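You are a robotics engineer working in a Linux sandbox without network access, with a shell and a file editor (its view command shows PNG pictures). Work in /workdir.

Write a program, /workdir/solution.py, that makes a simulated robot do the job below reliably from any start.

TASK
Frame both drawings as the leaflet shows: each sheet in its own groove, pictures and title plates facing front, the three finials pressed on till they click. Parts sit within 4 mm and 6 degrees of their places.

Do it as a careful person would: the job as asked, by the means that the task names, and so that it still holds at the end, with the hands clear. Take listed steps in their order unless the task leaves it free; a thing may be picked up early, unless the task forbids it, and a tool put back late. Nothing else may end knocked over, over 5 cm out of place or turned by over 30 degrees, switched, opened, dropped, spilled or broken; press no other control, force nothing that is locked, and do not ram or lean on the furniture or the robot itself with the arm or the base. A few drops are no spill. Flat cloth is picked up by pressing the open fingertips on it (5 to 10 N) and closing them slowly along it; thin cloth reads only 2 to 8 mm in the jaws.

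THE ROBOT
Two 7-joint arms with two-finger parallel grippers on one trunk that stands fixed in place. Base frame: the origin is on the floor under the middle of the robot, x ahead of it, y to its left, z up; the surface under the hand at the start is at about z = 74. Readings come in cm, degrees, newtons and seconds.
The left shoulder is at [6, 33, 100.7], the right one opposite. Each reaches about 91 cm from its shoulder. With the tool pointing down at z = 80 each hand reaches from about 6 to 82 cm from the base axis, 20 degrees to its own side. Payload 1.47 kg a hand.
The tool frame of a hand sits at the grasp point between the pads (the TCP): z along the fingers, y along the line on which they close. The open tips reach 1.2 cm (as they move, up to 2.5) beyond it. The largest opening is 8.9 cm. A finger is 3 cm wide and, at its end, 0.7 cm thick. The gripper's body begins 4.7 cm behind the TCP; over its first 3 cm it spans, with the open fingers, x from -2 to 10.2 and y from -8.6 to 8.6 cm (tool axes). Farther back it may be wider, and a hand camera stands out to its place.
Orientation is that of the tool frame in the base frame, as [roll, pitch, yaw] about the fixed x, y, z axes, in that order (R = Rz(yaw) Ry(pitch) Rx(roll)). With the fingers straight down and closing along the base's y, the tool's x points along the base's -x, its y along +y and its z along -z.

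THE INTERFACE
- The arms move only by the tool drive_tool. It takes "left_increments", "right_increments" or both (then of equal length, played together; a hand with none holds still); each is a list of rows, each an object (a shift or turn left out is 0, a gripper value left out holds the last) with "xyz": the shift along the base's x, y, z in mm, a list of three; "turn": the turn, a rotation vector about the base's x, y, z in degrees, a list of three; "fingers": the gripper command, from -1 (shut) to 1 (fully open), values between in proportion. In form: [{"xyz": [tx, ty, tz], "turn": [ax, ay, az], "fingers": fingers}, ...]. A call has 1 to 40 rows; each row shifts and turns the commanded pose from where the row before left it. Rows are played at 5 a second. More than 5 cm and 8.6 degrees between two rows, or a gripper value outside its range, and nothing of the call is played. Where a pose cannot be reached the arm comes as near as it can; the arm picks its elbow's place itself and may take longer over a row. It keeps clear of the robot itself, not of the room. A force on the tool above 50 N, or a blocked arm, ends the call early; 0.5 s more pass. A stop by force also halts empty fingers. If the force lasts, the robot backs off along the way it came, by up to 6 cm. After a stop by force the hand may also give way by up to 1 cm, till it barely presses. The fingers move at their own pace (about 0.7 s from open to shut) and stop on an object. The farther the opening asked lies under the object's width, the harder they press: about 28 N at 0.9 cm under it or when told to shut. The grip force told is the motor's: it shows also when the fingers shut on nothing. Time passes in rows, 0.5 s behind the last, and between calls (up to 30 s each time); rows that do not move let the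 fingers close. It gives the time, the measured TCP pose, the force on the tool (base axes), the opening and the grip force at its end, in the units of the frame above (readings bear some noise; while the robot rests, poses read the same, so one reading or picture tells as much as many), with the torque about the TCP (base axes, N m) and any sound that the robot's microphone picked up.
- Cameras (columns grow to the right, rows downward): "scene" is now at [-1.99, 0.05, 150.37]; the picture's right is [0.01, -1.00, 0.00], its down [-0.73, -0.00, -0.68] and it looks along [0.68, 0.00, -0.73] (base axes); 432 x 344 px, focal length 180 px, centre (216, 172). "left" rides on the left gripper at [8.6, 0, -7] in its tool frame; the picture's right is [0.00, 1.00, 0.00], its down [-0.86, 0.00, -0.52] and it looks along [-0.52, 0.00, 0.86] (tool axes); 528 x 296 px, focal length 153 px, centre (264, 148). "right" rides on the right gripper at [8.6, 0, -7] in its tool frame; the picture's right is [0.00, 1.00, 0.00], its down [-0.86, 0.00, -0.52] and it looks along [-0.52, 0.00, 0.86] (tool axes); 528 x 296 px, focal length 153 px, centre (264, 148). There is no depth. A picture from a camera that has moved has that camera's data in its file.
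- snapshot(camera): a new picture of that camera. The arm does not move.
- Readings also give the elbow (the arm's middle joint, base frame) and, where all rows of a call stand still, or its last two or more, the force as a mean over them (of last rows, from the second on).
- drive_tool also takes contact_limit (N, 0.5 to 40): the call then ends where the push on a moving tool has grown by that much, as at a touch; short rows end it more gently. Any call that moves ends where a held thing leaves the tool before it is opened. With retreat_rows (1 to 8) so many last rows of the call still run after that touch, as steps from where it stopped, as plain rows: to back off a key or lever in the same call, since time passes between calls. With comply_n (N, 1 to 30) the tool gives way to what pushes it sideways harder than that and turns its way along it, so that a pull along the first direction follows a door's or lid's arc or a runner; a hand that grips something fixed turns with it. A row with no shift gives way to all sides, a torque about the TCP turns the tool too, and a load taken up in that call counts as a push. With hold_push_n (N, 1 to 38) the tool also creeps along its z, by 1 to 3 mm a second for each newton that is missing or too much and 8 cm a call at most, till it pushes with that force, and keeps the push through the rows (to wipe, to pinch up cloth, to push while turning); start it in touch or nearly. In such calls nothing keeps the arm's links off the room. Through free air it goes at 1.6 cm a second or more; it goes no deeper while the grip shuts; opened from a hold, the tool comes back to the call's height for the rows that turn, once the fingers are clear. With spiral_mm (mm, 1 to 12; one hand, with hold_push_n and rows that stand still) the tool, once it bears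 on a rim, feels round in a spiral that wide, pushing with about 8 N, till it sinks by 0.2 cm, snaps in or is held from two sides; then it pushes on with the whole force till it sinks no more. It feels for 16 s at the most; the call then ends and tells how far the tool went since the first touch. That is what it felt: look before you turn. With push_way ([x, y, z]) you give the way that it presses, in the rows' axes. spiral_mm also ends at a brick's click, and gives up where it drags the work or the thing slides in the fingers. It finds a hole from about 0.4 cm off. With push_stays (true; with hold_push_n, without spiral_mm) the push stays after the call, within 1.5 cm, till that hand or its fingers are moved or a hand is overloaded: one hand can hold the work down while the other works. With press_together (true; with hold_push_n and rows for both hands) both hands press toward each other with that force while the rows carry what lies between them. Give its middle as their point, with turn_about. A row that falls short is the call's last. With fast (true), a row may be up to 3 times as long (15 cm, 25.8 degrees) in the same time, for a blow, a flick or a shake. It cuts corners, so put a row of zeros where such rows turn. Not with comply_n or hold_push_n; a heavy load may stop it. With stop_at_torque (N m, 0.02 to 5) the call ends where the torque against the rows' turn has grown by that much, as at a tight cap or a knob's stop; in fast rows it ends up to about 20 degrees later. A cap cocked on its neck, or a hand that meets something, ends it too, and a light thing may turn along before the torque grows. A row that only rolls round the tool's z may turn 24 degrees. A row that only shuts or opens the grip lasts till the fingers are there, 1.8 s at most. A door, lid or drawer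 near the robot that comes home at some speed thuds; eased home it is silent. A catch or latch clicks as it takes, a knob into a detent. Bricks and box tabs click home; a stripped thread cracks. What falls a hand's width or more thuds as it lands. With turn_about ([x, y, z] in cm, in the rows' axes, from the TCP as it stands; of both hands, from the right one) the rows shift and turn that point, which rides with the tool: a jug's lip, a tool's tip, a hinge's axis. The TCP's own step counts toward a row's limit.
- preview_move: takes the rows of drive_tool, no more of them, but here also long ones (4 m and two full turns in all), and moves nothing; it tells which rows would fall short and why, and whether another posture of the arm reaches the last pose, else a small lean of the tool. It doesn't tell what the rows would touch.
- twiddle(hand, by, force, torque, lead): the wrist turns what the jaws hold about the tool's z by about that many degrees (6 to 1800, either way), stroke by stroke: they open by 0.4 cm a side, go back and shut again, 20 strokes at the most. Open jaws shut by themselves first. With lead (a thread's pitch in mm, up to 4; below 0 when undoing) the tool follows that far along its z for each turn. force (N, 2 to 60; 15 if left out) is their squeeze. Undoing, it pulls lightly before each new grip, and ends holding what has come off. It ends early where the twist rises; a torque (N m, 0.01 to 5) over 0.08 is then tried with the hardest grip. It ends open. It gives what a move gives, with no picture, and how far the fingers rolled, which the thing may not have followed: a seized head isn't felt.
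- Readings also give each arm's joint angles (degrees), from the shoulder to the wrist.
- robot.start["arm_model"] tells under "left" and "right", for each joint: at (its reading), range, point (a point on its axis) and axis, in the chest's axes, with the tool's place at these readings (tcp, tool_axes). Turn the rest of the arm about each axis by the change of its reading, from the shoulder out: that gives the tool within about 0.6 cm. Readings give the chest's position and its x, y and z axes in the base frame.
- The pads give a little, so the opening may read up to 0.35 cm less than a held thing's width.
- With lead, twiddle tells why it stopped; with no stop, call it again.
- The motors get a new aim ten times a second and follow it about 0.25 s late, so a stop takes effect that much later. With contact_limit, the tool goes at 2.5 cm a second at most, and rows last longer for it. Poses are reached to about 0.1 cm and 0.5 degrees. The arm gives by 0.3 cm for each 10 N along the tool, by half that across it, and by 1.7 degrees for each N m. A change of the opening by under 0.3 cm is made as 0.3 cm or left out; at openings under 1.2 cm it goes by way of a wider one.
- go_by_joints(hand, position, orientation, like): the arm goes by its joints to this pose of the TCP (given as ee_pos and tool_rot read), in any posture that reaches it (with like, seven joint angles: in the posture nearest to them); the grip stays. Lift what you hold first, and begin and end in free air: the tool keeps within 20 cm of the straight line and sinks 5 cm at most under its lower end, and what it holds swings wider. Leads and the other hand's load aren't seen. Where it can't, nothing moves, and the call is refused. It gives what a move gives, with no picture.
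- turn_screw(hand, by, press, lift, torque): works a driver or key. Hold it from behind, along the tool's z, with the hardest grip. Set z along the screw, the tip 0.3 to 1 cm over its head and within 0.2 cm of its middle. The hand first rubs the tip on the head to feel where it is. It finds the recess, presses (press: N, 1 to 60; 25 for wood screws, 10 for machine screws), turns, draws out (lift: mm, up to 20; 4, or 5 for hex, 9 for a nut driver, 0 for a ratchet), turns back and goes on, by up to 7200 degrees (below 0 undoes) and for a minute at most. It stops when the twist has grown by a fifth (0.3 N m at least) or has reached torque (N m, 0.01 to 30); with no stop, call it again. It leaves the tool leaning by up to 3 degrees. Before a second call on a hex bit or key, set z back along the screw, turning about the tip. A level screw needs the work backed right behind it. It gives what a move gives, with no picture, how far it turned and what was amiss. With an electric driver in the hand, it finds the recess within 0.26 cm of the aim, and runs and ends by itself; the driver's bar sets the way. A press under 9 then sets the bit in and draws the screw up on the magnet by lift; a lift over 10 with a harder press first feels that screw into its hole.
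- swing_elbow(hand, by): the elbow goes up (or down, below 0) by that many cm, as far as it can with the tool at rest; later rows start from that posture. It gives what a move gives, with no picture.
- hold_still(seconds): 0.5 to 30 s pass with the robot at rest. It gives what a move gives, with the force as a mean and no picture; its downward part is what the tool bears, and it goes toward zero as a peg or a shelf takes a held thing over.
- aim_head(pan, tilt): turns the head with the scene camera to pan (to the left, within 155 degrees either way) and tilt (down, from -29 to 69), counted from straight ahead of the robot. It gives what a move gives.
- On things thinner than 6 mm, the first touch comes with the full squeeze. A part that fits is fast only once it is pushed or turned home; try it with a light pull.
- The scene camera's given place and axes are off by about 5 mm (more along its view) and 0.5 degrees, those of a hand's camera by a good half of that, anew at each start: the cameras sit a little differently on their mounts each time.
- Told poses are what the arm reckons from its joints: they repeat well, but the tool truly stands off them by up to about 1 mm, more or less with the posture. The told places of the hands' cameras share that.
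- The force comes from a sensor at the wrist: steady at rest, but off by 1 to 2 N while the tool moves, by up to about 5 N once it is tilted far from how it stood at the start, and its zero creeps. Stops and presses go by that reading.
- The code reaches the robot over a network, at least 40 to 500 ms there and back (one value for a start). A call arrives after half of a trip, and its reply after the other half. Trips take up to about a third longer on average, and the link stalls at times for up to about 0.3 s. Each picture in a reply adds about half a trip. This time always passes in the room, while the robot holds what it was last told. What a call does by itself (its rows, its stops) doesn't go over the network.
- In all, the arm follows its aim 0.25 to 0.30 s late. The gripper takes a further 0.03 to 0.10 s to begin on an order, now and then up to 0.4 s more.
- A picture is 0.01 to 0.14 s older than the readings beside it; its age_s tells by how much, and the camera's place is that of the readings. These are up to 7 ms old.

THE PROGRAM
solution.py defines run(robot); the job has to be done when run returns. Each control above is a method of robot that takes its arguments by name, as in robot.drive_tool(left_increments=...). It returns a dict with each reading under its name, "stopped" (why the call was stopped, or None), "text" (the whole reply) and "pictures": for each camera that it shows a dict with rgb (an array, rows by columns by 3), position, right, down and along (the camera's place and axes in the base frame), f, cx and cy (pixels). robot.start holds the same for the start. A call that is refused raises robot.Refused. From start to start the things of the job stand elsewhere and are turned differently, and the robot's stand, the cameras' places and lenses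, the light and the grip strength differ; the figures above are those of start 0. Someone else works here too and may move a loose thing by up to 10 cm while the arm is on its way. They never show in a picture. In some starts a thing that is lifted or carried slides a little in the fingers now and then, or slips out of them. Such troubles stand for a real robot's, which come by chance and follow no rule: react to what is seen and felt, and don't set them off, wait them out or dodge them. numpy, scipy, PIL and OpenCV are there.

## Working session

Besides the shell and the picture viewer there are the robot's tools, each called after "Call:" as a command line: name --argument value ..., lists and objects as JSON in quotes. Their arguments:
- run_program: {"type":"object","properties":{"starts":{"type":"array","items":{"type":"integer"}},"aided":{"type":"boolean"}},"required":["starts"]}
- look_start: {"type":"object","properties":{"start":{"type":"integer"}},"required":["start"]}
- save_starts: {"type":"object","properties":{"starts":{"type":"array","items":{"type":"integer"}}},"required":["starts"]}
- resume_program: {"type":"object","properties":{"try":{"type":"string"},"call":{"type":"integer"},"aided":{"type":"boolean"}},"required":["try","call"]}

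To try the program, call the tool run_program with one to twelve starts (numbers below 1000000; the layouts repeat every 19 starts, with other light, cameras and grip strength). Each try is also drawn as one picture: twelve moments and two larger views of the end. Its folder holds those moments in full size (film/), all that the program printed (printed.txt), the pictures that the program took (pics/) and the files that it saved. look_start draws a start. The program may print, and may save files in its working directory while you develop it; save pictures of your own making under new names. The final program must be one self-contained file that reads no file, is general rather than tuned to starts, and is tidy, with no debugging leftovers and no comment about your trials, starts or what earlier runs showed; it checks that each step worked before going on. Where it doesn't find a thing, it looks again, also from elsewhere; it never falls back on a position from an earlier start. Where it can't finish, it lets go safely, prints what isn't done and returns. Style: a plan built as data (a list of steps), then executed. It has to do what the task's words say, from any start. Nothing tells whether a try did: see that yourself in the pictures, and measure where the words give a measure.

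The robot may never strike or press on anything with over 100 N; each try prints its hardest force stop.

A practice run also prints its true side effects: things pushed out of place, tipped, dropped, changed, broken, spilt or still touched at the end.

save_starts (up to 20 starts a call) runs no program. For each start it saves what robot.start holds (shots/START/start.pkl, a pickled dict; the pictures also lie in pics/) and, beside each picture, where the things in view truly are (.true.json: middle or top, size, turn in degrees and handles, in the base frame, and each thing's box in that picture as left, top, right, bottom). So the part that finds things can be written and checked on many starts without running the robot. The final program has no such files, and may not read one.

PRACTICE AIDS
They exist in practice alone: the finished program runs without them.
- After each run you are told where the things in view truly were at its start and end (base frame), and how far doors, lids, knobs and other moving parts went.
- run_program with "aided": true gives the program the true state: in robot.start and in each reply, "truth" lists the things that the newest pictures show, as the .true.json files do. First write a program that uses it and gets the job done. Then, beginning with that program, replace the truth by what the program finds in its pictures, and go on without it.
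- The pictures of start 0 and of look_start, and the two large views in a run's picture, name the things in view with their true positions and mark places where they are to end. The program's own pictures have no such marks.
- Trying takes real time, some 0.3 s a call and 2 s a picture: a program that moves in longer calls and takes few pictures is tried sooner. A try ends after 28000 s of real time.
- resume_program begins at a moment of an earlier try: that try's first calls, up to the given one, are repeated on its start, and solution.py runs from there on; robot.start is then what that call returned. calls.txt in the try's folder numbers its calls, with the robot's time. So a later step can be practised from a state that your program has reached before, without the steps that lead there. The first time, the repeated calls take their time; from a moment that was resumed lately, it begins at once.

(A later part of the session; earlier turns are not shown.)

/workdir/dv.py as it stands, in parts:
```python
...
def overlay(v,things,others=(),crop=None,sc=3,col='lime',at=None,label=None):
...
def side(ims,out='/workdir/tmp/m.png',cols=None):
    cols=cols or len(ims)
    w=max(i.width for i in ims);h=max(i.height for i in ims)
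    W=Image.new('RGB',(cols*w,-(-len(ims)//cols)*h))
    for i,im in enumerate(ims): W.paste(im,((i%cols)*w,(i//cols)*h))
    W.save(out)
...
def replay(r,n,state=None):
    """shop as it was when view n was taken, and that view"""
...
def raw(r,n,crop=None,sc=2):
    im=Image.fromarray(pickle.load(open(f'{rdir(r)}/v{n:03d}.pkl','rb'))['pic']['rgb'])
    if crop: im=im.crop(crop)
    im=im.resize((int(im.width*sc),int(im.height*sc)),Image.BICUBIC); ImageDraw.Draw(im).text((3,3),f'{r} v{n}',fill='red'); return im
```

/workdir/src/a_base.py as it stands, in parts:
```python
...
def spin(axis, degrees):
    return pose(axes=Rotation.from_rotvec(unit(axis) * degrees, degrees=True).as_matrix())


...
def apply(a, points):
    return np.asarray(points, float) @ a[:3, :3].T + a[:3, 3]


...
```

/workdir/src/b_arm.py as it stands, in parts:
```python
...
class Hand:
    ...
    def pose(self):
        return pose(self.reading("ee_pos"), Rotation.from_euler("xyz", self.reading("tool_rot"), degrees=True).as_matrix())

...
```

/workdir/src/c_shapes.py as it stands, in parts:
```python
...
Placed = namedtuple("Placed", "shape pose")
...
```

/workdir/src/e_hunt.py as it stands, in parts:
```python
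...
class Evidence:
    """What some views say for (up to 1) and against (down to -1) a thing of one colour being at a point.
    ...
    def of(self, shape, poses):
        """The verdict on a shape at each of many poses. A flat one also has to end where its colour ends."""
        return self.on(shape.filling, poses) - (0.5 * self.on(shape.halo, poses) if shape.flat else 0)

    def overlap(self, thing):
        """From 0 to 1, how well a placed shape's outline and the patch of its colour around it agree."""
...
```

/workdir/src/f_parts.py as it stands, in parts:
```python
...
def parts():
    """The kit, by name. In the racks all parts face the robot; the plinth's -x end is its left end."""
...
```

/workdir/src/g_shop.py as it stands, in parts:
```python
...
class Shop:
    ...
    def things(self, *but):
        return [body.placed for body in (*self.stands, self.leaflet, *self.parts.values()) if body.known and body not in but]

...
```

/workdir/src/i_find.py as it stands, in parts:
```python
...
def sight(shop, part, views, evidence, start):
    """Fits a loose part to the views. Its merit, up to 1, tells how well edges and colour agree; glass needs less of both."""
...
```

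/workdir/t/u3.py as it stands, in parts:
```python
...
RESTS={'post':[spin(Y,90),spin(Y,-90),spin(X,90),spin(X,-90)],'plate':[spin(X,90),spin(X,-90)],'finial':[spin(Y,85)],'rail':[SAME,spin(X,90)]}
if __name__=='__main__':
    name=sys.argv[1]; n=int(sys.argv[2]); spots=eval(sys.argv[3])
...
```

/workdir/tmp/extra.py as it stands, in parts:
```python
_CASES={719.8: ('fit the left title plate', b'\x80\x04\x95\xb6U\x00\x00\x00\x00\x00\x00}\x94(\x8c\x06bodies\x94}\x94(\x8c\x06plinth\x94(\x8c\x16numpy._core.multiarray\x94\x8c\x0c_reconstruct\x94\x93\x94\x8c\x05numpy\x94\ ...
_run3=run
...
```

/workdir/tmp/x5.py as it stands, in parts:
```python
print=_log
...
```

View /workdir/tmp/m.png

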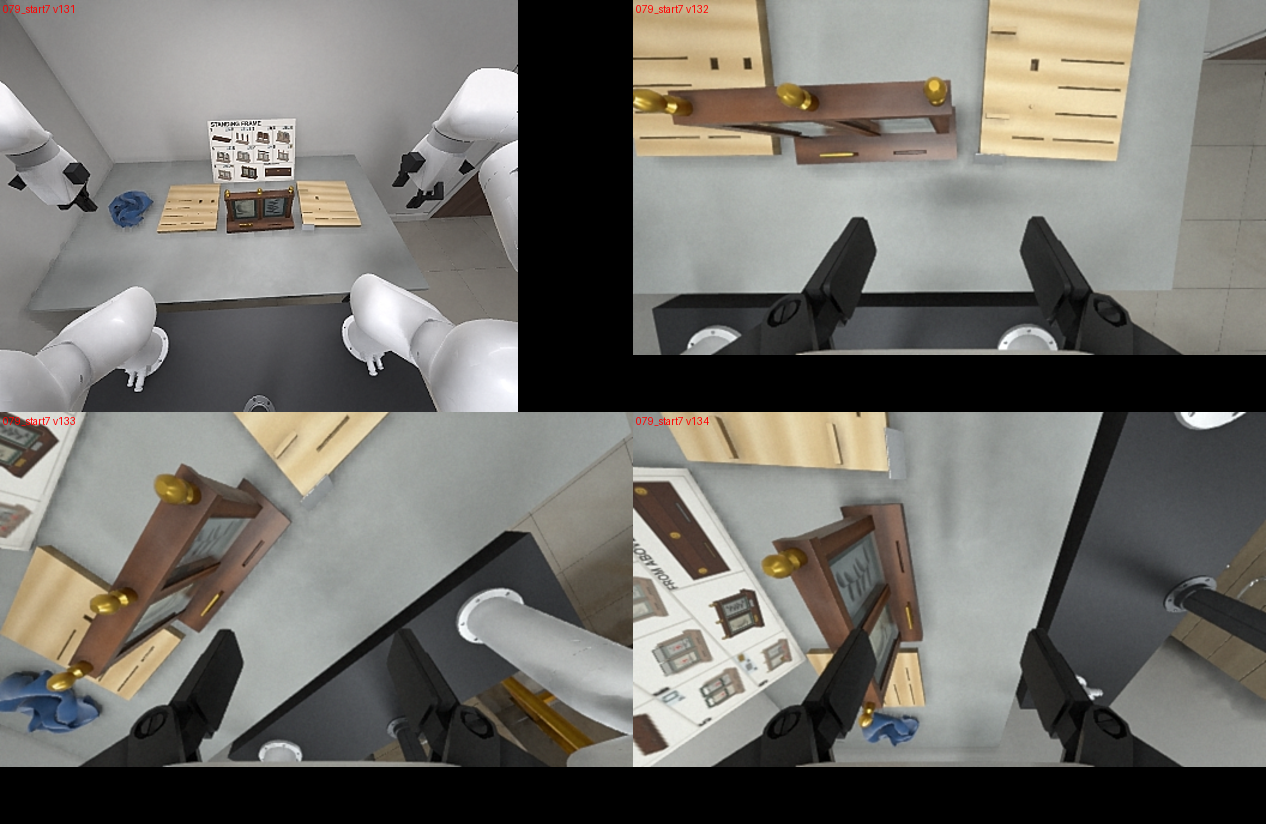

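```bash
cd /workdir && sed -n 1,135p src/d_sight.py
```

```text
# ---------------------------------------------------------------------------- fitting edges to pictures

Probes = namedtuple("Probes", "points pixels normals lengths peaks weights")
Fit = namedtuple("Fit", "pose length support share matches")

# A material's ranges of warmth and of greenness, and how much its lightness and warmth count as greenness.
# The faint ones hardly differ from the table.
Colour = namedtuple("Colour", "warmth greenness by_lightness by_warmth faint", defaults=[0.0, 0.0, False])
COLOURS = {"walnut": Colour((0.15, 1.0), (-0.4, -0.025), 0.06), "board": Colour((0.45, 0.8), (-0.12, -0.025), 0.06),
           "beech": Colour((0.15, 1.0), (-0.2, 0.3)), "gold": Colour((0.22, 2.5), (0.11, 0.7), 0.05),
           "green": Colour((-0.4, 0.31), (0.065, 0.4), -0.025), "cream": Colour((0.08, 0.25), (-0.015, 0.025), 0.0, -0.12),
           "cloth": Colour((-3.0, -0.35), (-0.5, 0.5)), "silver": Colour((-0.2, 0.14), (-0.04, 0.04), faint=True),
           "blue": Colour((-0.2, 0.14), (-0.045, -0.006), -0.015, -0.12, True),
           "glass": Colour((-0.2, 0.9), (0.012, 0.07), 0.0, -0.12, True)}


class Camera:
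    """What has been learnt of a camera: how it truly sits on its mount, and its colour cast."""

    def __init__(self, name):
        self.name, self.offset, self.white = name, np.eye(4), None


class View:
    """One picture, with the robot's own parts as they stood in it."""

    def __init__(self, camera, picture, screens):
        self.camera, self.screens = camera, screens
        self.rgb = picture["rgb"].astype(np.float32)
        axes = np.column_stack([picture[key] for key in ("right", "down", "along")])
        self.told = pose(picture["position"], Rotation.from_matrix(axes).as_matrix())
        self.focal, self.centre = picture["f"], np.array([picture["cx"], picture["cy"]])
        self.size = np.array(self.rgb.shape[1::-1])

    @property
    def pose(self):
        return self.told @ self.camera.offset

    def project(self, points, at=None):
        """Pixels and depths of points in the base frame."""
        local = apply(inverse(self.pose if at is None else at), points)
        depth = np.maximum(local[..., 2], 0.5)
        return self.centre + self.focal * local[..., :2] / depth[..., None], local[..., 2]

    def shows(self, pixels, depth, margin=2):
        return (depth > 1.0) & ((pixels > margin) & (pixels < self.size - margin)).all(axis=-1)

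    def sample(self, image, pixels):
        where = (pixels - 0.5).astype(np.float32).reshape(len(pixels), -1, 2)
        values = cv2.remap(image, where, None, cv2.INTER_CUBIC, borderMode=cv2.BORDER_REPLICATE)
        return values.reshape(pixels.shape[:-1] + image.shape[2:])

    def hidden(self, points, things):
        """Which points are screened by the robot or by these placed shapes."""
        return screened(self.pose[:3, 3], points, list(things) + self.screens)

    def table(self):
        """The colours that it shows at points spread over the table."""
        points = corners(np.arange(26, 80, 2), np.arange(-44, 45, 2), [TABLE])
        pixels, depth = self.project(points)
        pixels = pixels[self.shows(pixels, depth) & ~self.hidden(points, [])]
        return 1 + (self.sample(self.rgb, pixels).clip(0) if len(pixels) > 10 else self.rgb.reshape(-1, 3))

    def beyond(self):
        """A mask of the pixels that look past the working part of the table."""
        pixels = np.stack(np.meshgrid(*map(np.arange, self.size)), axis=-1)
        rays = np.dstack([(pixels - self.centre) / self.focal, np.ones(pixels.shape[:2])]) @ self.pose[:3, :3].T
        x = self.pose[0, 3] + rays[..., 0] * (TABLE - self.pose[2, 3]) / np.minimum(rays[..., 2], -1e-3)
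        return (x > TABLE_BACK) | (x < TABLE_FRONT - 3)

    def balance(self):
        """Learns the camera's colour cast from the grey of the table."""
        self.camera.white = np.median(self.table / self.table.mean(axis=1, keepdims=True), axis=0)

    def tints(self):
        """For each pixel its lightness, warmth (red against blue) and greenness, as logarithms against the table."""
        smooth = cv2.GaussianBlur(self.rgb, (0, 0), 0.6) / self.camera.white
        red, green, blue = cv2.split(np.log(smooth + 8).astype(np.float32))
        grey = np.log(np.percentile(self.table.mean(axis=1), 65) + 8)
        return (red + green + blue) / 3 - grey, red - blue, green - (red + blue) / 2

    def likeness(self, colour):
        """For each pixel, from 0 to 1, how well it has the colour."""
        lightness, warmth, greenness = self.tints
        colour, result = COLOURS[colour], 1.0
        greenness = greenness + colour.by_lightness * lightness + colour.by_warmth * warmth
        if colour.faint:
            greenness = cv2.GaussianBlur(greenness, (0, 0), 1.0)
        for tint, (low, high), soft in zip((warmth, greenness), colour, (0.06, 0.008 if colour.faint else 0.015)):
            result = result * np.clip(np.minimum(tint - low, high - tint) / soft + 0.5, 0, 1)
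        return result

    def gleam(self, things):
        """For each pixel, from 0 to 1, how well it stands out: it is lighter than the table around, or wood is behind it."""
        lightness = np.uint8(np.clip(128 + 100 * self.tints[0], 0, 255))
        around = cv2.medianBlur(np.where(self.cover(things + self.screens), np.uint8(128), lightness), 51)
        return np.maximum(np.clip((lightness - (around + 6.0)) / 8, 0, 1), self.cover(things, ("walnut", "beech"), -2))

    def cover(self, things, colours=None, rim=1):
        """A mask of the pixels that the solids of these colours take up, with a rim added or taken off."""
        mask = np.zeros(self.rgb.shape[:2], np.uint8)
        for shape, at in things:
            for colour, solid in zip(shape.colours, shape.solids):
                pixels, depth = self.project(apply(at, solid.corners))
                if (colours is None or colour in colours) and depth.max() > 1 and depth.min() > -3:
                    cv2.fillConvexPoly(mask, cv2.convexHull((pixels - 0.5).round().astype(np.int32)), 1)
        return (cv2.dilate if rim > 0 else cv2.erode)(mask, np.ones((2 * abs(rim) + 1,) * 2)) > 0

    def slope(self, points, normals, about, at=None):
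        """Pixels by which edge points move along their normals for each cm and degree of a twist of frame `about`."""
        at = self.pose if at is None else at
        local = apply(inverse(at), points)
        tilt = -(normals * local[:, :2]).sum(axis=1) / local[:, 2]
        way = (np.column_stack([normals, tilt]) * self.focal / local[:, 2:]) @ at[:3, :3].T
        return np.hstack([way @ about[:3, :3], np.radians(np.cross(points - about[:3, 3], way)) @ about[:3, :3]])

    def probe(self, things, others, reach):
        """Cuts the visible edges of placed shapes into short pieces and finds the colour steps across each."""
        edges = np.vstack([np.concatenate([apply(at, shape.edges[:, :2]), shape.edges[:, 2:] @ at[:3, :3].T], axis=1)
                           for shape, at in things])
        facing = np.einsum("nkj,nj->nk", edges[:, 2:], self.pose[:3, 3] - edges[:, 0]) > 0
        bend = (edges[:, 2] * edges[:, 3]).sum(axis=1)
        rounded = (bend > 0.6) & (bend < 0.99995)
        ends = edges[np.where(rounded, facing.sum(axis=1) == 1, facing.any(axis=1)), :2]
        pixels, depth = self.project(ends)
        spans = np.minimum(np.linalg.norm(pixels[:, 1] - pixels[:, 0], axis=1), 400)
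        counts = np.where((depth.max(axis=1) > 1) & (spans > 0.5), np.ceil(spans / 7), 0).astype(int)
        edge = np.repeat(np.arange(len(ends)), counts)
        piece = np.arange(len(edge)) - np.repeat(np.cumsum(counts) - counts, counts)
        shares = (piece[:, None] + np.linspace(0.1, 0.9, 5)) / counts[edge, None]
```

```bash
cd /workdir && cat > t/s1.py <<'E'
from dv import *
def views_of(r,ns):
    sh=None; vs=[]
    for n in ns:
        s,v=replay(r,n); vs.append(v); sh=s
    return sh,vs
if __name__=='__main__':
    sh,vs=views_of('079_start7',[131,132,133,134]); p=sh.parts['right title plate']
    print([t for t in vs[1].truth if 'silver' in t['name']], p.last_seen[:3,3])
    ev=Evidence(vs,'silver',sh.things(p))
    for tilt in (-35,-45,35):
        at=pose((47.1,-24.1,75.1))@spin(Z,-93)@spin(X,tilt)@pose(-p.shape.middle)
        s=sight(sh,p,vs,ev,at); print(tilt,s.merit,apply(s.pose,p.shape.middle),ev.overlap(Placed(p.shape,s.pose)),ev.of(p.shape,s.pose[None]))
    ims=[Image.fromarray(((m+0.15)*200).clip(0,255).astype(np.uint8)).convert('RGB') for m in ev.maps]
    sh2,v2=replay('079_start7',139); p2=sh2.parts['right title plate']
    sh3,_=replay('079_start7',140)
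    o=overlay(v2,[sh2.leaflet.placed,Placed(p.shape,pose((79.08,-7.17,74.43))@spin(Z,88)@spin(X,90)@pose(-p.shape.middle))],sc=1)
    side(ims+[o,raw('079_start7',1,sc=1)],cols=3)
E
PYTHONPATH=. ./py t/s1.py
```

```text
Traceback (most recent call last):
  File "/workdir/t/s1.py", line 1, in <module>
    from dv import *
  File "/workdir/dv.py", line 4, in <module>
    exec(compile(src,'all','exec'),globals())
    ~~~~^^^^^^^^^^^^^^^^^^^^^^^^^^^^^^^^^^^^^
  File "all", line 10, in <module>
    o=pickle.load(open(f,'rb')); last=o['last']
    ^^^^^^
ModuleNotFoundError: No module named 'cv2'
```

View /workdir/tmp/m.png

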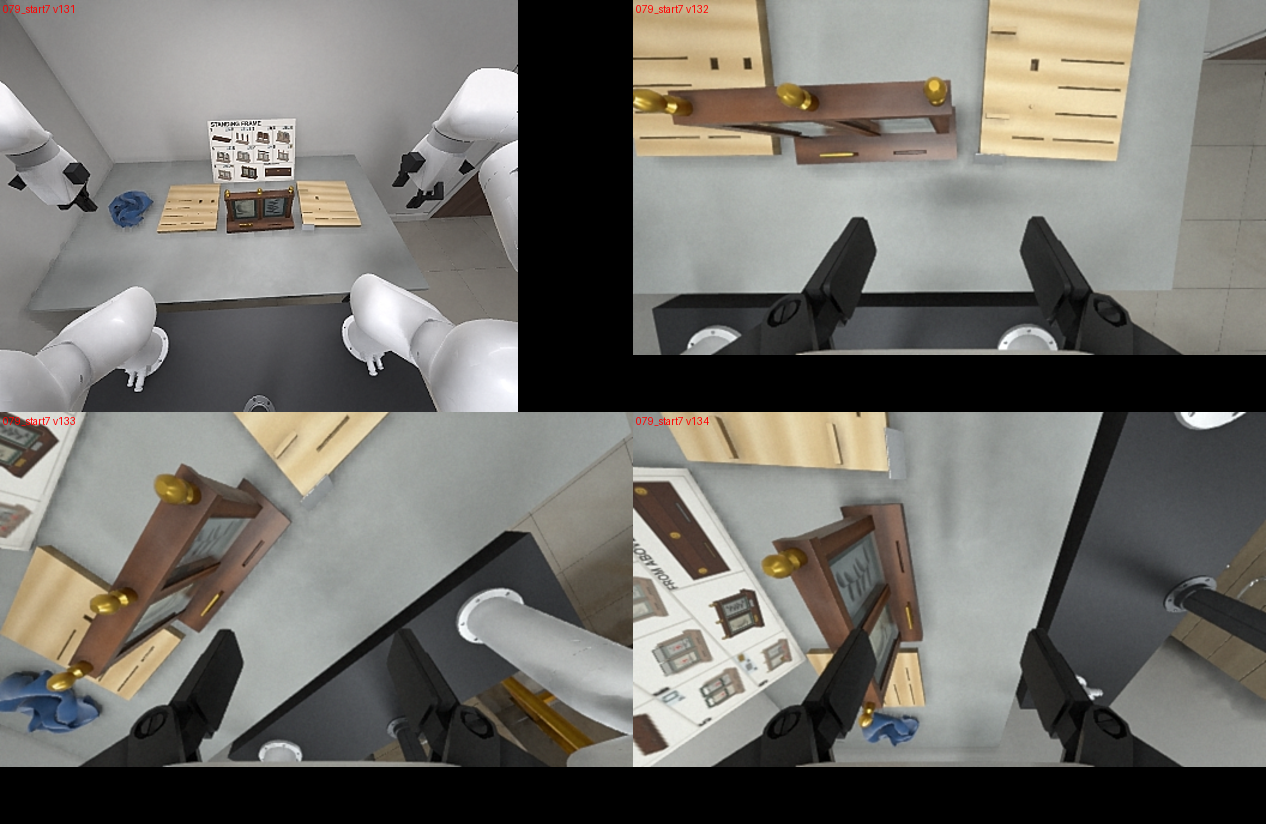

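```bash
cd /workdir && cat py; ./py - < t/s1.py
```

```text
#!/bin/bash
PYTHONPATH=/workdir:$PYTHONPATH OMP_NUM_THREADS=1 OPENBLAS_NUM_THREADS=1 exec python "$@"
[{'name': 'silver title plate', 'centre': [47.1, -24.1, 75.1], 'size': [5.6, 0.3, 2.8], 'yaw': -93.0, 'tilt': 138, 'foot_top_z': [74.0, 76.3]}] [ 49.48 -16.77  96.07]
-35 0.6310264976162339 [ 47.09 -24.06  75.44] 0.6213256120375299 [0.07]
-45 0.6353644350998786 [ 47.09 -24.06  75.44] 0.6214665794842171 [0.07]
35 0.5542432033234227 [ 47.13 -24.04  74.87] 0.5438072100930349 [-0.07]
```

View /workdir/tmp/m.png

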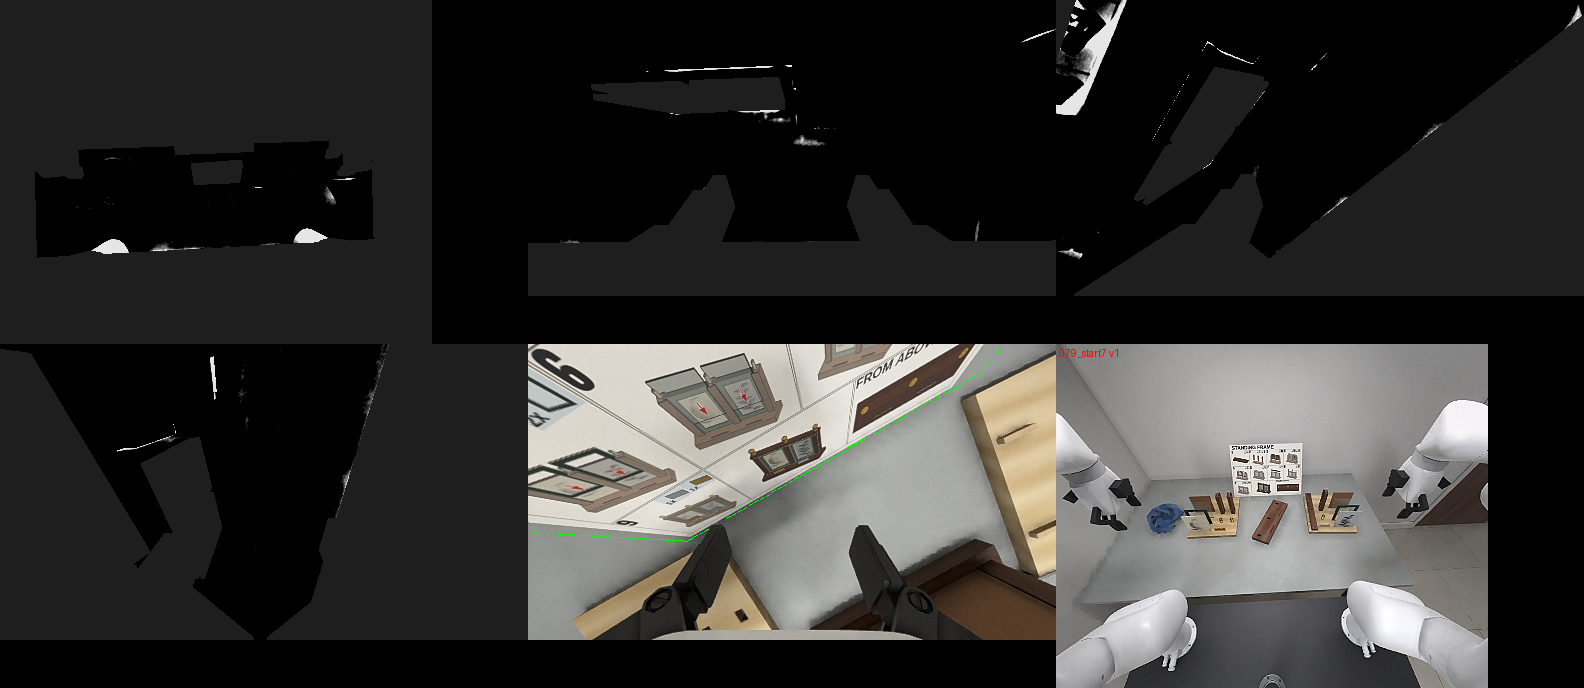

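```bash
cd /workdir && ls && wc -l src/*.py && cat src/k_fit.py
```

```text
cases.py
cs.sh
dev0.py
devlog.py
dv.py
ed.py
geo.py
go.sh
kin.py
lg.sh
lib0.py
mk.sh
mont.py
old
pics
py
res.py
runs
shots
sl.sh
solution.py
src
start0
sumlog.py
t
tmp
tools.py
   124 src/a_base.py
   213 src/b_arm.py
   234 src/c_shapes.py
   251 src/d_sight.py
   107 src/e_hunt.py
   149 src/f_parts.py
    79 src/g_shop.py
   187 src/h_motion.py
   360 src/i_find.py
   158 src/j_plinth.py
   378 src/k_fit.py
   314 src/l_sheets.py
    78 src/z_plan.py
  2632 total


# ---------------------------------------------------------------------------- taking and fitting parts

AWKWARD, HEAVIEST = 60, 3.0


def whereabouts(shop, part):
    """The places where a lost part may be, likeliest first, each with what carries it there. Looks about as needed."""
    spot, home = part.last_seen[:3, 3], home_of(shop, part)
    hand = shop.hands_for(spot)[0]
    park(shop, hand)
    views = [shop.look("scene")] + overview(shop, hand, spot)
    seen = hunt(shop, part, views, spot, 26)
    if seen.merit > 0.55:
        yield seen.pose, None
    near = np.linalg.norm(home[:2, 3] - spot[:2]) < 12
    if near and len(part.shunned) < 2 and seen.merit < 0.75 and presence(shop, part, views[1:], home) > 0.5:
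        yield home, shop.racks[part.side]
    if 0.4 < seen.merit <= 0.55:
        yield seen.pose, None
    for hand in shop.hands_for(spot):
        views += [view for x in (45, 68) for view in overview(shop, hand, (x, 28 * hand.sign), (0, 90))]
        seen = hunt(shop, part, views)
        if seen.merit > 0.4:
            yield seen.pose, None


def locate(shop, part):
    """Makes sure of where a part is before it is reached for."""
    if part.known and (part.carrier is not None or inspect(shop, part)):
        return
    if part.known:
        part.lose()
    for at, carrier in whereabouts(shop, part):
        part.put(at if carrier else right_way_round(shop, part, [], at, part.last_seen), carrier)
        if carrier or inspect(shop, part):
            return
        part.place = None
    raise Blocked(f"the {part.name} is not to be found")


def seat_stance(shop, hand, part):
    return Stance(shop, hand, part, seat_of(shop, part), 0.6 * part.kind.inside, part.kind.mouth + 0.4)


def best_carry(shop, part):
    """The best way to the seat: with the hand on the part's side, or with the other one where that is awkward."""
    best = None
    for extra, hand in zip((0, 12), shop.hands_for(part.middle)):
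        limit = np.inf if best is None else best.cost - extra
        if limit > 18:
            carry = plan_carry(Stance(shop, hand, part, part.pose), seat_stance(shop, hand, part), limit)
            best = best if carry is None else carry._replace(cost=carry.cost + extra)
    return best


def free_place(shop, part, hand, turn):
    """A pose in which a part, turned so, rests on the table near a hand and clear of all else; or None."""
    others, at = Obstacles(shop.things(part)), turn @ pose(-part.shape.middle)
    at = moved(at, (TABLE - underside(part.shape, at)) * Z)
    spots = [moved(at, (x, y * hand.sign, 0)) for x, y in ((38, 32), (36, 42), (36, 24), (46, 46), (32, 14))]
    return next((spot for spot in spots if others.gap(part.shape, spot) > 3.5), None)


def stops(shop, hand, part):
    """The ways to put a part down, each with what speaks against it; the last is to keep it turned as it is."""
    for cost, turn in [(0, turn) for turn in part.kind.stops] + [(25, pose(axes=part.pose[:3, :3]))]:
        place = free_place(shop, part, hand, turn)
        if place is not None:
            yield cost, Stance(shop, hand, part, place, 1.2)


def stopover(shop, part, limit):
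    """A carry to a place on the table from which the part goes to its seat at less than this cost in all; or None.
    As a last resort it only brings the part into the open."""
    for hand in shop.hands_for(part.middle):
        start, seat, best = Stance(shop, hand, part, part.pose), seat_stance(shop, hand, part), None
        for cost, stop in stops(shop, hand, part):
            first = plan_carry(start, stop, limit - cost)
            if first:
                second = plan_carry(Stance(shop, hand, part, stop.at), seat, min(limit - first.cost, AWKWARD))
                cost += first.cost + (second.cost if second else 2 * AWKWARD)
                if cost < limit:
                    best, limit = first._replace(stopover=True), cost - 8
        if best is not None:
            return best
    return None


def choose_carry(shop, part):
    """The way to the seat or, where that is awkward, to a place where the part lies better; or None."""
    carry = best_carry(shop, part)
    if part.carrier is None and part.kind.holds is SHEET_HOLDS:
        raised = best_lift(shop, part, part.pose)
        if raised.cost < min(AWKWARD, np.inf if carry is None else carry.cost - 12):
            return raised
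    if carry is None or carry.cost > AWKWARD:
        carry = stopover(shop, part, np.inf if carry is None else carry.cost) or carry
    return carry


def confirm(shop, part, view):
    """Corrects a part's place by a view from just above it. Raises if it is no longer there."""
    if part.carrier is not None:
        anchor(shop, part.carrier, view, part.middle)
        there = presence(shop, part, [view], part.pose) > 0.3
    else:
        fit = fit_edges([(part.shape, SAME)], part.pose, [0.12, 0.12, 0.05, 0.3, 0.3, 1.0], [view], shop.things(part), pose(part.middle))
        overlap = Evidence([view], part.shape.colours[0], shop.things(part)).overlap(Placed(part.shape, fit.pose))
        there = fit.length < 3 or fit.share * max(overlap, 0.35 * COLOURS[part.shape.colours[0]].faint) > 0.15
        part.put(fit.pose)
    if not there:
        part.lose()
        raise Trouble(f"the {part.name} is not where it was")


def take(shop, part, carry):
    """Grips a part and lifts it out."""
    hand, hold = carry.hand, carry.hold
    grip, way = inverse(part.pose) @ carry.take, way_out(carry.take)
    part.shunned.append((hand, carry.take))
    travel(shop, hand, above(shop, hand, carry.take, hold.opening, way), hold.opening, [at_height(carry.leave, carry.take[2, 3] + 10)])
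    confirm(shop, part, shop.look(hand.side))
    goal = part.pose @ grip
    hover = moved(goal, (between(goal, hand.aim)[0] @ way - 1.2) * way)
    hand.move(*map(hand.chain.within_reach, stations(hand.aim, hover, pace=1.0)), rest=1)
    unladen = hand.force
    descent = [*map(hand.chain.within_reach, stations(hand.aim, goal, pace=0.5)[:-1]), goal]
    hand.move(*map(hand.corrected, descent), contact_limit=5)
    if hand.pose[2, 3] < goal[2, 3] + 0.35:
        if part.shape.flat and abs(part.pose[2, 1]) > 0.95:
            hand.nudge(-0.8 * Z, pace=0.12, contact_limit=1.5)
            hand.move(hand.aim @ shift(z=tip_reach(hold.opening) - tip_reach(hold.width)))
        missed = untwist(inverse(hand.pose) @ goal) * (1, 0, 1, 0, 1, 0)
        hand.fingers(0)
        if abs(hand.opening - hold.width) < min(0.4, 0.6 * hold.width):
            part.take_up(carry, twist(missed) @ inverse(grip))
            hand.nudge(2.0 * way, pace=0.7)
            if hand.force[2] > unladen[2] - HEAVIEST:
                return
            hand.nudge(-2.0 * way, pace=0.4, contact_limit=10)
        hand.fingers(hold.opening)
    part.lose()
    hand.move(above(shop, hand, goal, hold.opening, way))
    raise Trouble(f"the {part.name} could not be gripped")


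def check_grip(hand, part):
    if hand.opening < 0.12:
        raise Slipped(f"the {hand.side} hand lost the {part.name}")


def measure(shop, hand, part):
    """Looks at the frame and at how the part sits in the fingers; tells whether it is the right way round."""
    check_grip(hand, part)
    mouth = apply(seat_of(shop, part), (part.kind.mouth + part.shape.low[2]) * Z)
    views = [shop.look(hand.side)]
    anchor(shop, shop.plinth, views[0], mouth)
    if part.shape.radius > 8 and part.kind is not TOP_RAIL:
        scene = shop.look("scene")
        fit = refit(shop, shop.plinth, [scene], shop.plinth.pose, [0.15, 0.15, 0.15, 0.02, 0.02, 0.02], pose(mouth))
        if fit.share > 0.5:
            scene.camera.offset = inverse(scene.told) @ shop.plinth.pose @ inverse(fit.pose) @ scene.pose
            views.append(scene)
    others, pieces = shop.things(part), [(part.shape, SAME)]
    pads = frame(hand.pose[:3, 3], way_out(hand.pose), hand.pose[:3, 0])
    fits = [(fit_edges(pieces, moved(hand.pose @ part.gripped, -slide * Z), part.doubt, views, others, pads), slide)
            for slide in np.arange(0, 3, 0.4)]
    wariness = fits[0][0].length * 0.035
    fit, slide = max(fits, key=lambda pair: pair[0].support - 0.35 * pair[0].length
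                     - wariness * (abs(pair[1] - part.slide) + 1.5 * (pair[1] != part.slide)))
    if fit.share > 0.3:
        part.put(fit.pose, hand)
        part.slide = slide
    if part.strayed and part.faced:
        part.put(right_way_round(shop, part, views, part.pose, part.pose), hand)
    return apart(part.place, part.gripped)[1] < 90


def aim_over_seat(shop, hand, part, height, offset=(0, 0), tilt=SAME):
    """The pose to tell the hand so that its part stands this high over the seat."""
    seat = seat_of(shop, part)
    target = min((seat @ turn for turn in part.kind.alike), key=lambda at: apart(at, part.pose)[1])
    return hand.corrected(moved(target @ tilt, seat[:3, :3] @ (*offset, height)) @ inverse(part.place))


def height_over_seat(shop, part):
    return (inverse(seat_of(shop, part)) @ part.pose)[2, 3]


def lowest_height(shop, hand, part):
    """How near to its seat the part can be brought before the fingers meet something."""
    obstacles = shop.obstacles(hand, part)
    return next((z for z in np.arange(-0.8, part.kind.mouth, 0.1)
                 if obstacles.gap(gripper(round(hand.opening, 1)), aim_over_seat(shop, hand, part, z)) > 0.1), part.kind.mouth)


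def hover_over_seat(shop, hand, part):
    """Where the hand holds its part to look at it and at its seat. The rail is held in front, or it would hide the pins."""
    carry = part.carry
    leave = min(seat_stance(shop, hand, part).tools(carry.hold), key=lambda tool: apart(tool, carry.leave)[1], default=carry.leave)
    aside = -4.5 * shop.plinth.pose[:3, 1] * (part.kind is TOP_RAIL)
    return above(shop, hand, moved(leave, aside + (part.kind.mouth + SLIDE - 2.0) * Z), carry.hold.opening)


def caught(shop, hand, free):
    """Whether the held part is fast from two sides: then it is in its seat, and has slid further in the fingers than it seemed."""
    start, pushes = hand.aim, []
    for way in np.outer((1, -1), shop.plinth.pose[:3, 1]):
        hand.move(moved(start, 0.4 * way), pace=0.2, rest=1)
        pushes.append((free - hand.force) @ way)
    hand.move(start)
    return min(pushes) > 1.0


def insert(shop, hand, part):
    """Lowers the held part into its seat; where it meets a rim, tries beside that spot."""
    kind, free = part.kind, hand.force
    if kind is TOP_RAIL:
        hand.move(aim_over_seat(shop, hand, part, height_over_seat(shop, part)))
    hand.move(aim_over_seat(shop, hand, part, kind.mouth + 1.0), pace=1.0, contact_limit=5)
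    for count in range(24):
        if count == 12:
            part.doubt = np.maximum(part.doubt, (0.12, 0, 0, 0, min(10 / part.shape.radius, 3.0), 0))
        if count % 6 == 0:
            hand.move(rest=1)
            measure(shop, hand, part)
        offset = 0.6 * np.sqrt(count) * heading(137.5 * count)[:2] * kind.play
        floor = lowest_height(shop, hand, part)
        hand.move(aim_over_seat(shop, hand, part, kind.mouth + 0.35, offset), pace=1.0, rest=1)
        first = max(floor, kind.mouth - 1.2)
        met = hand.move(aim_over_seat(shop, hand, part, first, offset), pace=0.2, contact_limit=3.5)
        if not met and first > floor:
            hand.nudge((floor - first) * Z, pace=0.5 if first - floor > 2 else 0.2, contact_limit=6)
        check_grip(hand, part)
        if height_over_seat(shop, part) < kind.inside:
            return
        stop = hand.aim
        hand.nudge((kind.mouth + 0.5 - height_over_seat(shop, part)) * Z, pace=1.0)
        if count % 6 == 2 and kind.holds is not SHEET_HOLDS and caught(shop, hand, free):
            hand.move(stop, pace=0.2, contact_limit=3)
            return
    raise Trouble(f"the {part.name} does not go in")


def insert_plate(shop, hand, part):
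    """Puts a plate in corner first: the corner feels for the slot and slides to its end, and the plate tilts down after it."""
    seat, mouth = seat_of(shop, part), part.kind.mouth
    way = np.sign(apply(inverse(seat), hand.chain.points[0])[0])
    corner = shift(way * part.shape.high[0], 0, part.shape.low[2])
    tilt = corner @ spin(Y, 7 * way) @ inverse(corner)

    def poke(height, across):
        hand.move(moved(hand.aim, 0.3 * Z), aim_over_seat(shop, hand, part, height, (-0.45 * way, across), tilt), pace=1.0, rest=1)
        hand.nudge(-1.3 * Z, pace=0.12, contact_limit=2.1)
        check_grip(hand, part)
        return height_over_seat(shop, part) - tilt[2, 3]

    for _ in range(3):
        hand.move(aim_over_seat(shop, hand, part, mouth + 1.0), pace=1.0, rest=1, contact_limit=5)
        measure(shop, hand, part)
        rim = poke(mouth + 0.7, -0.6)
        if any(poke(rim + 0.3, across) < rim - 0.3 for across in sorted(np.linspace(-0.4, 0.4, 11), key=abs)):
            hand.move(moved(hand.aim, 0.1 * Z), rest=1)
            hand.nudge(way * seat[:3, 0], pace=0.05, contact_limit=2.1)
            if not hand.move(hand.aim @ part.place @ inverse(tilt) @ inverse(part.place), pace=0.3, contact_limit=5):
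                hand.nudge(min(lowest_height(shop, hand, part) - height_over_seat(shop, part), -0.1) * Z, pace=0.2, contact_limit=4)
                if height_over_seat(shop, part) < rim - 0.4:
                    return
        hand.nudge(Z, pace=1.0)
    raise Trouble(f"the {part.name} does not go in")


def let_go(hand, opening):
    hand.fingers(opening)
    hand.nudge(1.5 * way_out(hand.aim), pace=0.7)


def withdraw(shop, hand, opening):
    hand.move(above(shop, hand, hand.aim, opening, way_out(hand.aim)), rest=1)


def set_down(shop, hand, part, goal):
    """Lowers the held part onto the table, with the hand near the given pose."""
    opening = part.carry.hold.opening
    travel(shop, hand, above(shop, hand, moved(goal, 1.5 * Z), opening))
    hand.move(hand.corrected(moved(goal, -0.5 * Z)), pace=0.25, contact_limit=3)
    check_grip(hand, part)
    part.put(goal @ part.place)
    let_go(hand, opening)
    withdraw(shop, hand, opening)


def put_aside(shop, hand, part):
    """Puts the held part down in the way that suits the grip best."""
    hold, best = part.carry.hold._replace(tool=inverse(part.place)), Grasp(np.inf, None)
    for cost, stop in stops(shop, hand, part):
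        grasp = stop.grasp(hold)
        if cost + grasp.cost <= best.cost:
            best = Grasp(cost + grasp.cost, stop.at @ hold.tool if grasp.tool is None else grasp.tool)
    if best.tool is None:
        raise Trouble(f"there is no room to put the {part.name} down")
    set_down(shop, hand, part, best.tool)


def check_seated(shop, hand, part):
    view = shop.look(hand.side)
    anchor(shop, shop.plinth, view, part.middle)
    if presence(shop, part, [view], part.pose) < 0.3:
        part.lose()
        raise Trouble(f"the {part.name} is not in its place")


def deliver(shop, hand, part):
    """Takes the held part to its seat, or to the place where it is to be taken anew."""
    part.shunned.clear()
    if part.carry.stopover:
        set_down(shop, hand, part, part.carry.leave)
        return
    travel(shop, hand, hover_over_seat(shop, hand, part))
    if not measure(shop, hand, part):
        put_aside(shop, hand, part)
        return
    (insert_plate if part.kind.name == "plate" else insert)(shop, hand, part)
    part.place, part.carrier = part.seat, shop.plinth
    let_go(hand, part.carry.hold.opening)
    check_seated(shop, hand, part)
    withdraw(shop, hand, part.carry.hold.opening)


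def fit_part(shop, name):
    """Takes a part from where it is and puts it into its seat."""
    part = shop.parts[name]
    for _ in range(7):
        if not part.held:
            locate(shop, part)
            if part.carrier is shop.plinth:
                return
            carry = choose_carry(shop, part)
            if carry is not None:
                (take if carry.lift is None else raise_sheet)(shop, part, carry)
            elif part.carrier is None and (part.shape.flat or part.put_off):
                drag(shop, part)
            else:
                part.put_off = True
                raise Blocked(f"the {name} cannot be taken as it lies")
        if part.held:
            deliver(shop, part.carrier, part)
    if part.carrier is not shop.plinth:
        raise Trouble(f"the {name} does not come to lie well")


def press_finial(shop, name):
    """Presses a finial down with the shut fingertips till it clicks."""
    fit_part(shop, name)
    part = shop.parts[name]
    top = apply(part.pose, FINIAL.high[2] * Z)
    hand = shop.hands_for(top + 3 * SIGNS[part.side] * Y)[0]
    touch = pointing_down(top + tip_reach(0) * Z, bearing(top - hand.chain.points[0]))
    travel(shop, hand, above(shop, hand, touch, 3.0), 3.0)
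    check_seated(shop, hand, part)
    touch = pose(apply(part.pose, FINIAL.high[2] * Z) + tip_reach(0) * Z, touch[:3, :3])
    hand.move(moved(touch, 1.2 * Z), opening=0.0, rest=3)
    free = hand.force
    shop.link.heard("snap")
    hand.move(moved(touch, -0.6 * Z), pace=0.2, contact_limit=3)
    start, clicked = hand.pose, False
    for _ in range(16):
        clicked, push = shop.link.heard("snap"), (hand.force - free)[2]
        if clicked or push > 46.5 or hand.pose[2, 3] < touch[2, 3] - 1.5:
            break
        drift = (start[:3, 3] - hand.pose[:3, 3]) * (1, 1, 0)
        hand.nudge(drift - np.clip((48 - push) * 0.04, 0.1, 0.4) * Z, pace=0.12, rest=1)
    hand.move(moved(start, 0.5 * Z), pace=0.7)
    hand.move(above(shop, hand, start, 0.0))
    if not clicked:
        raise Trouble(f"the {name} did not click")
```

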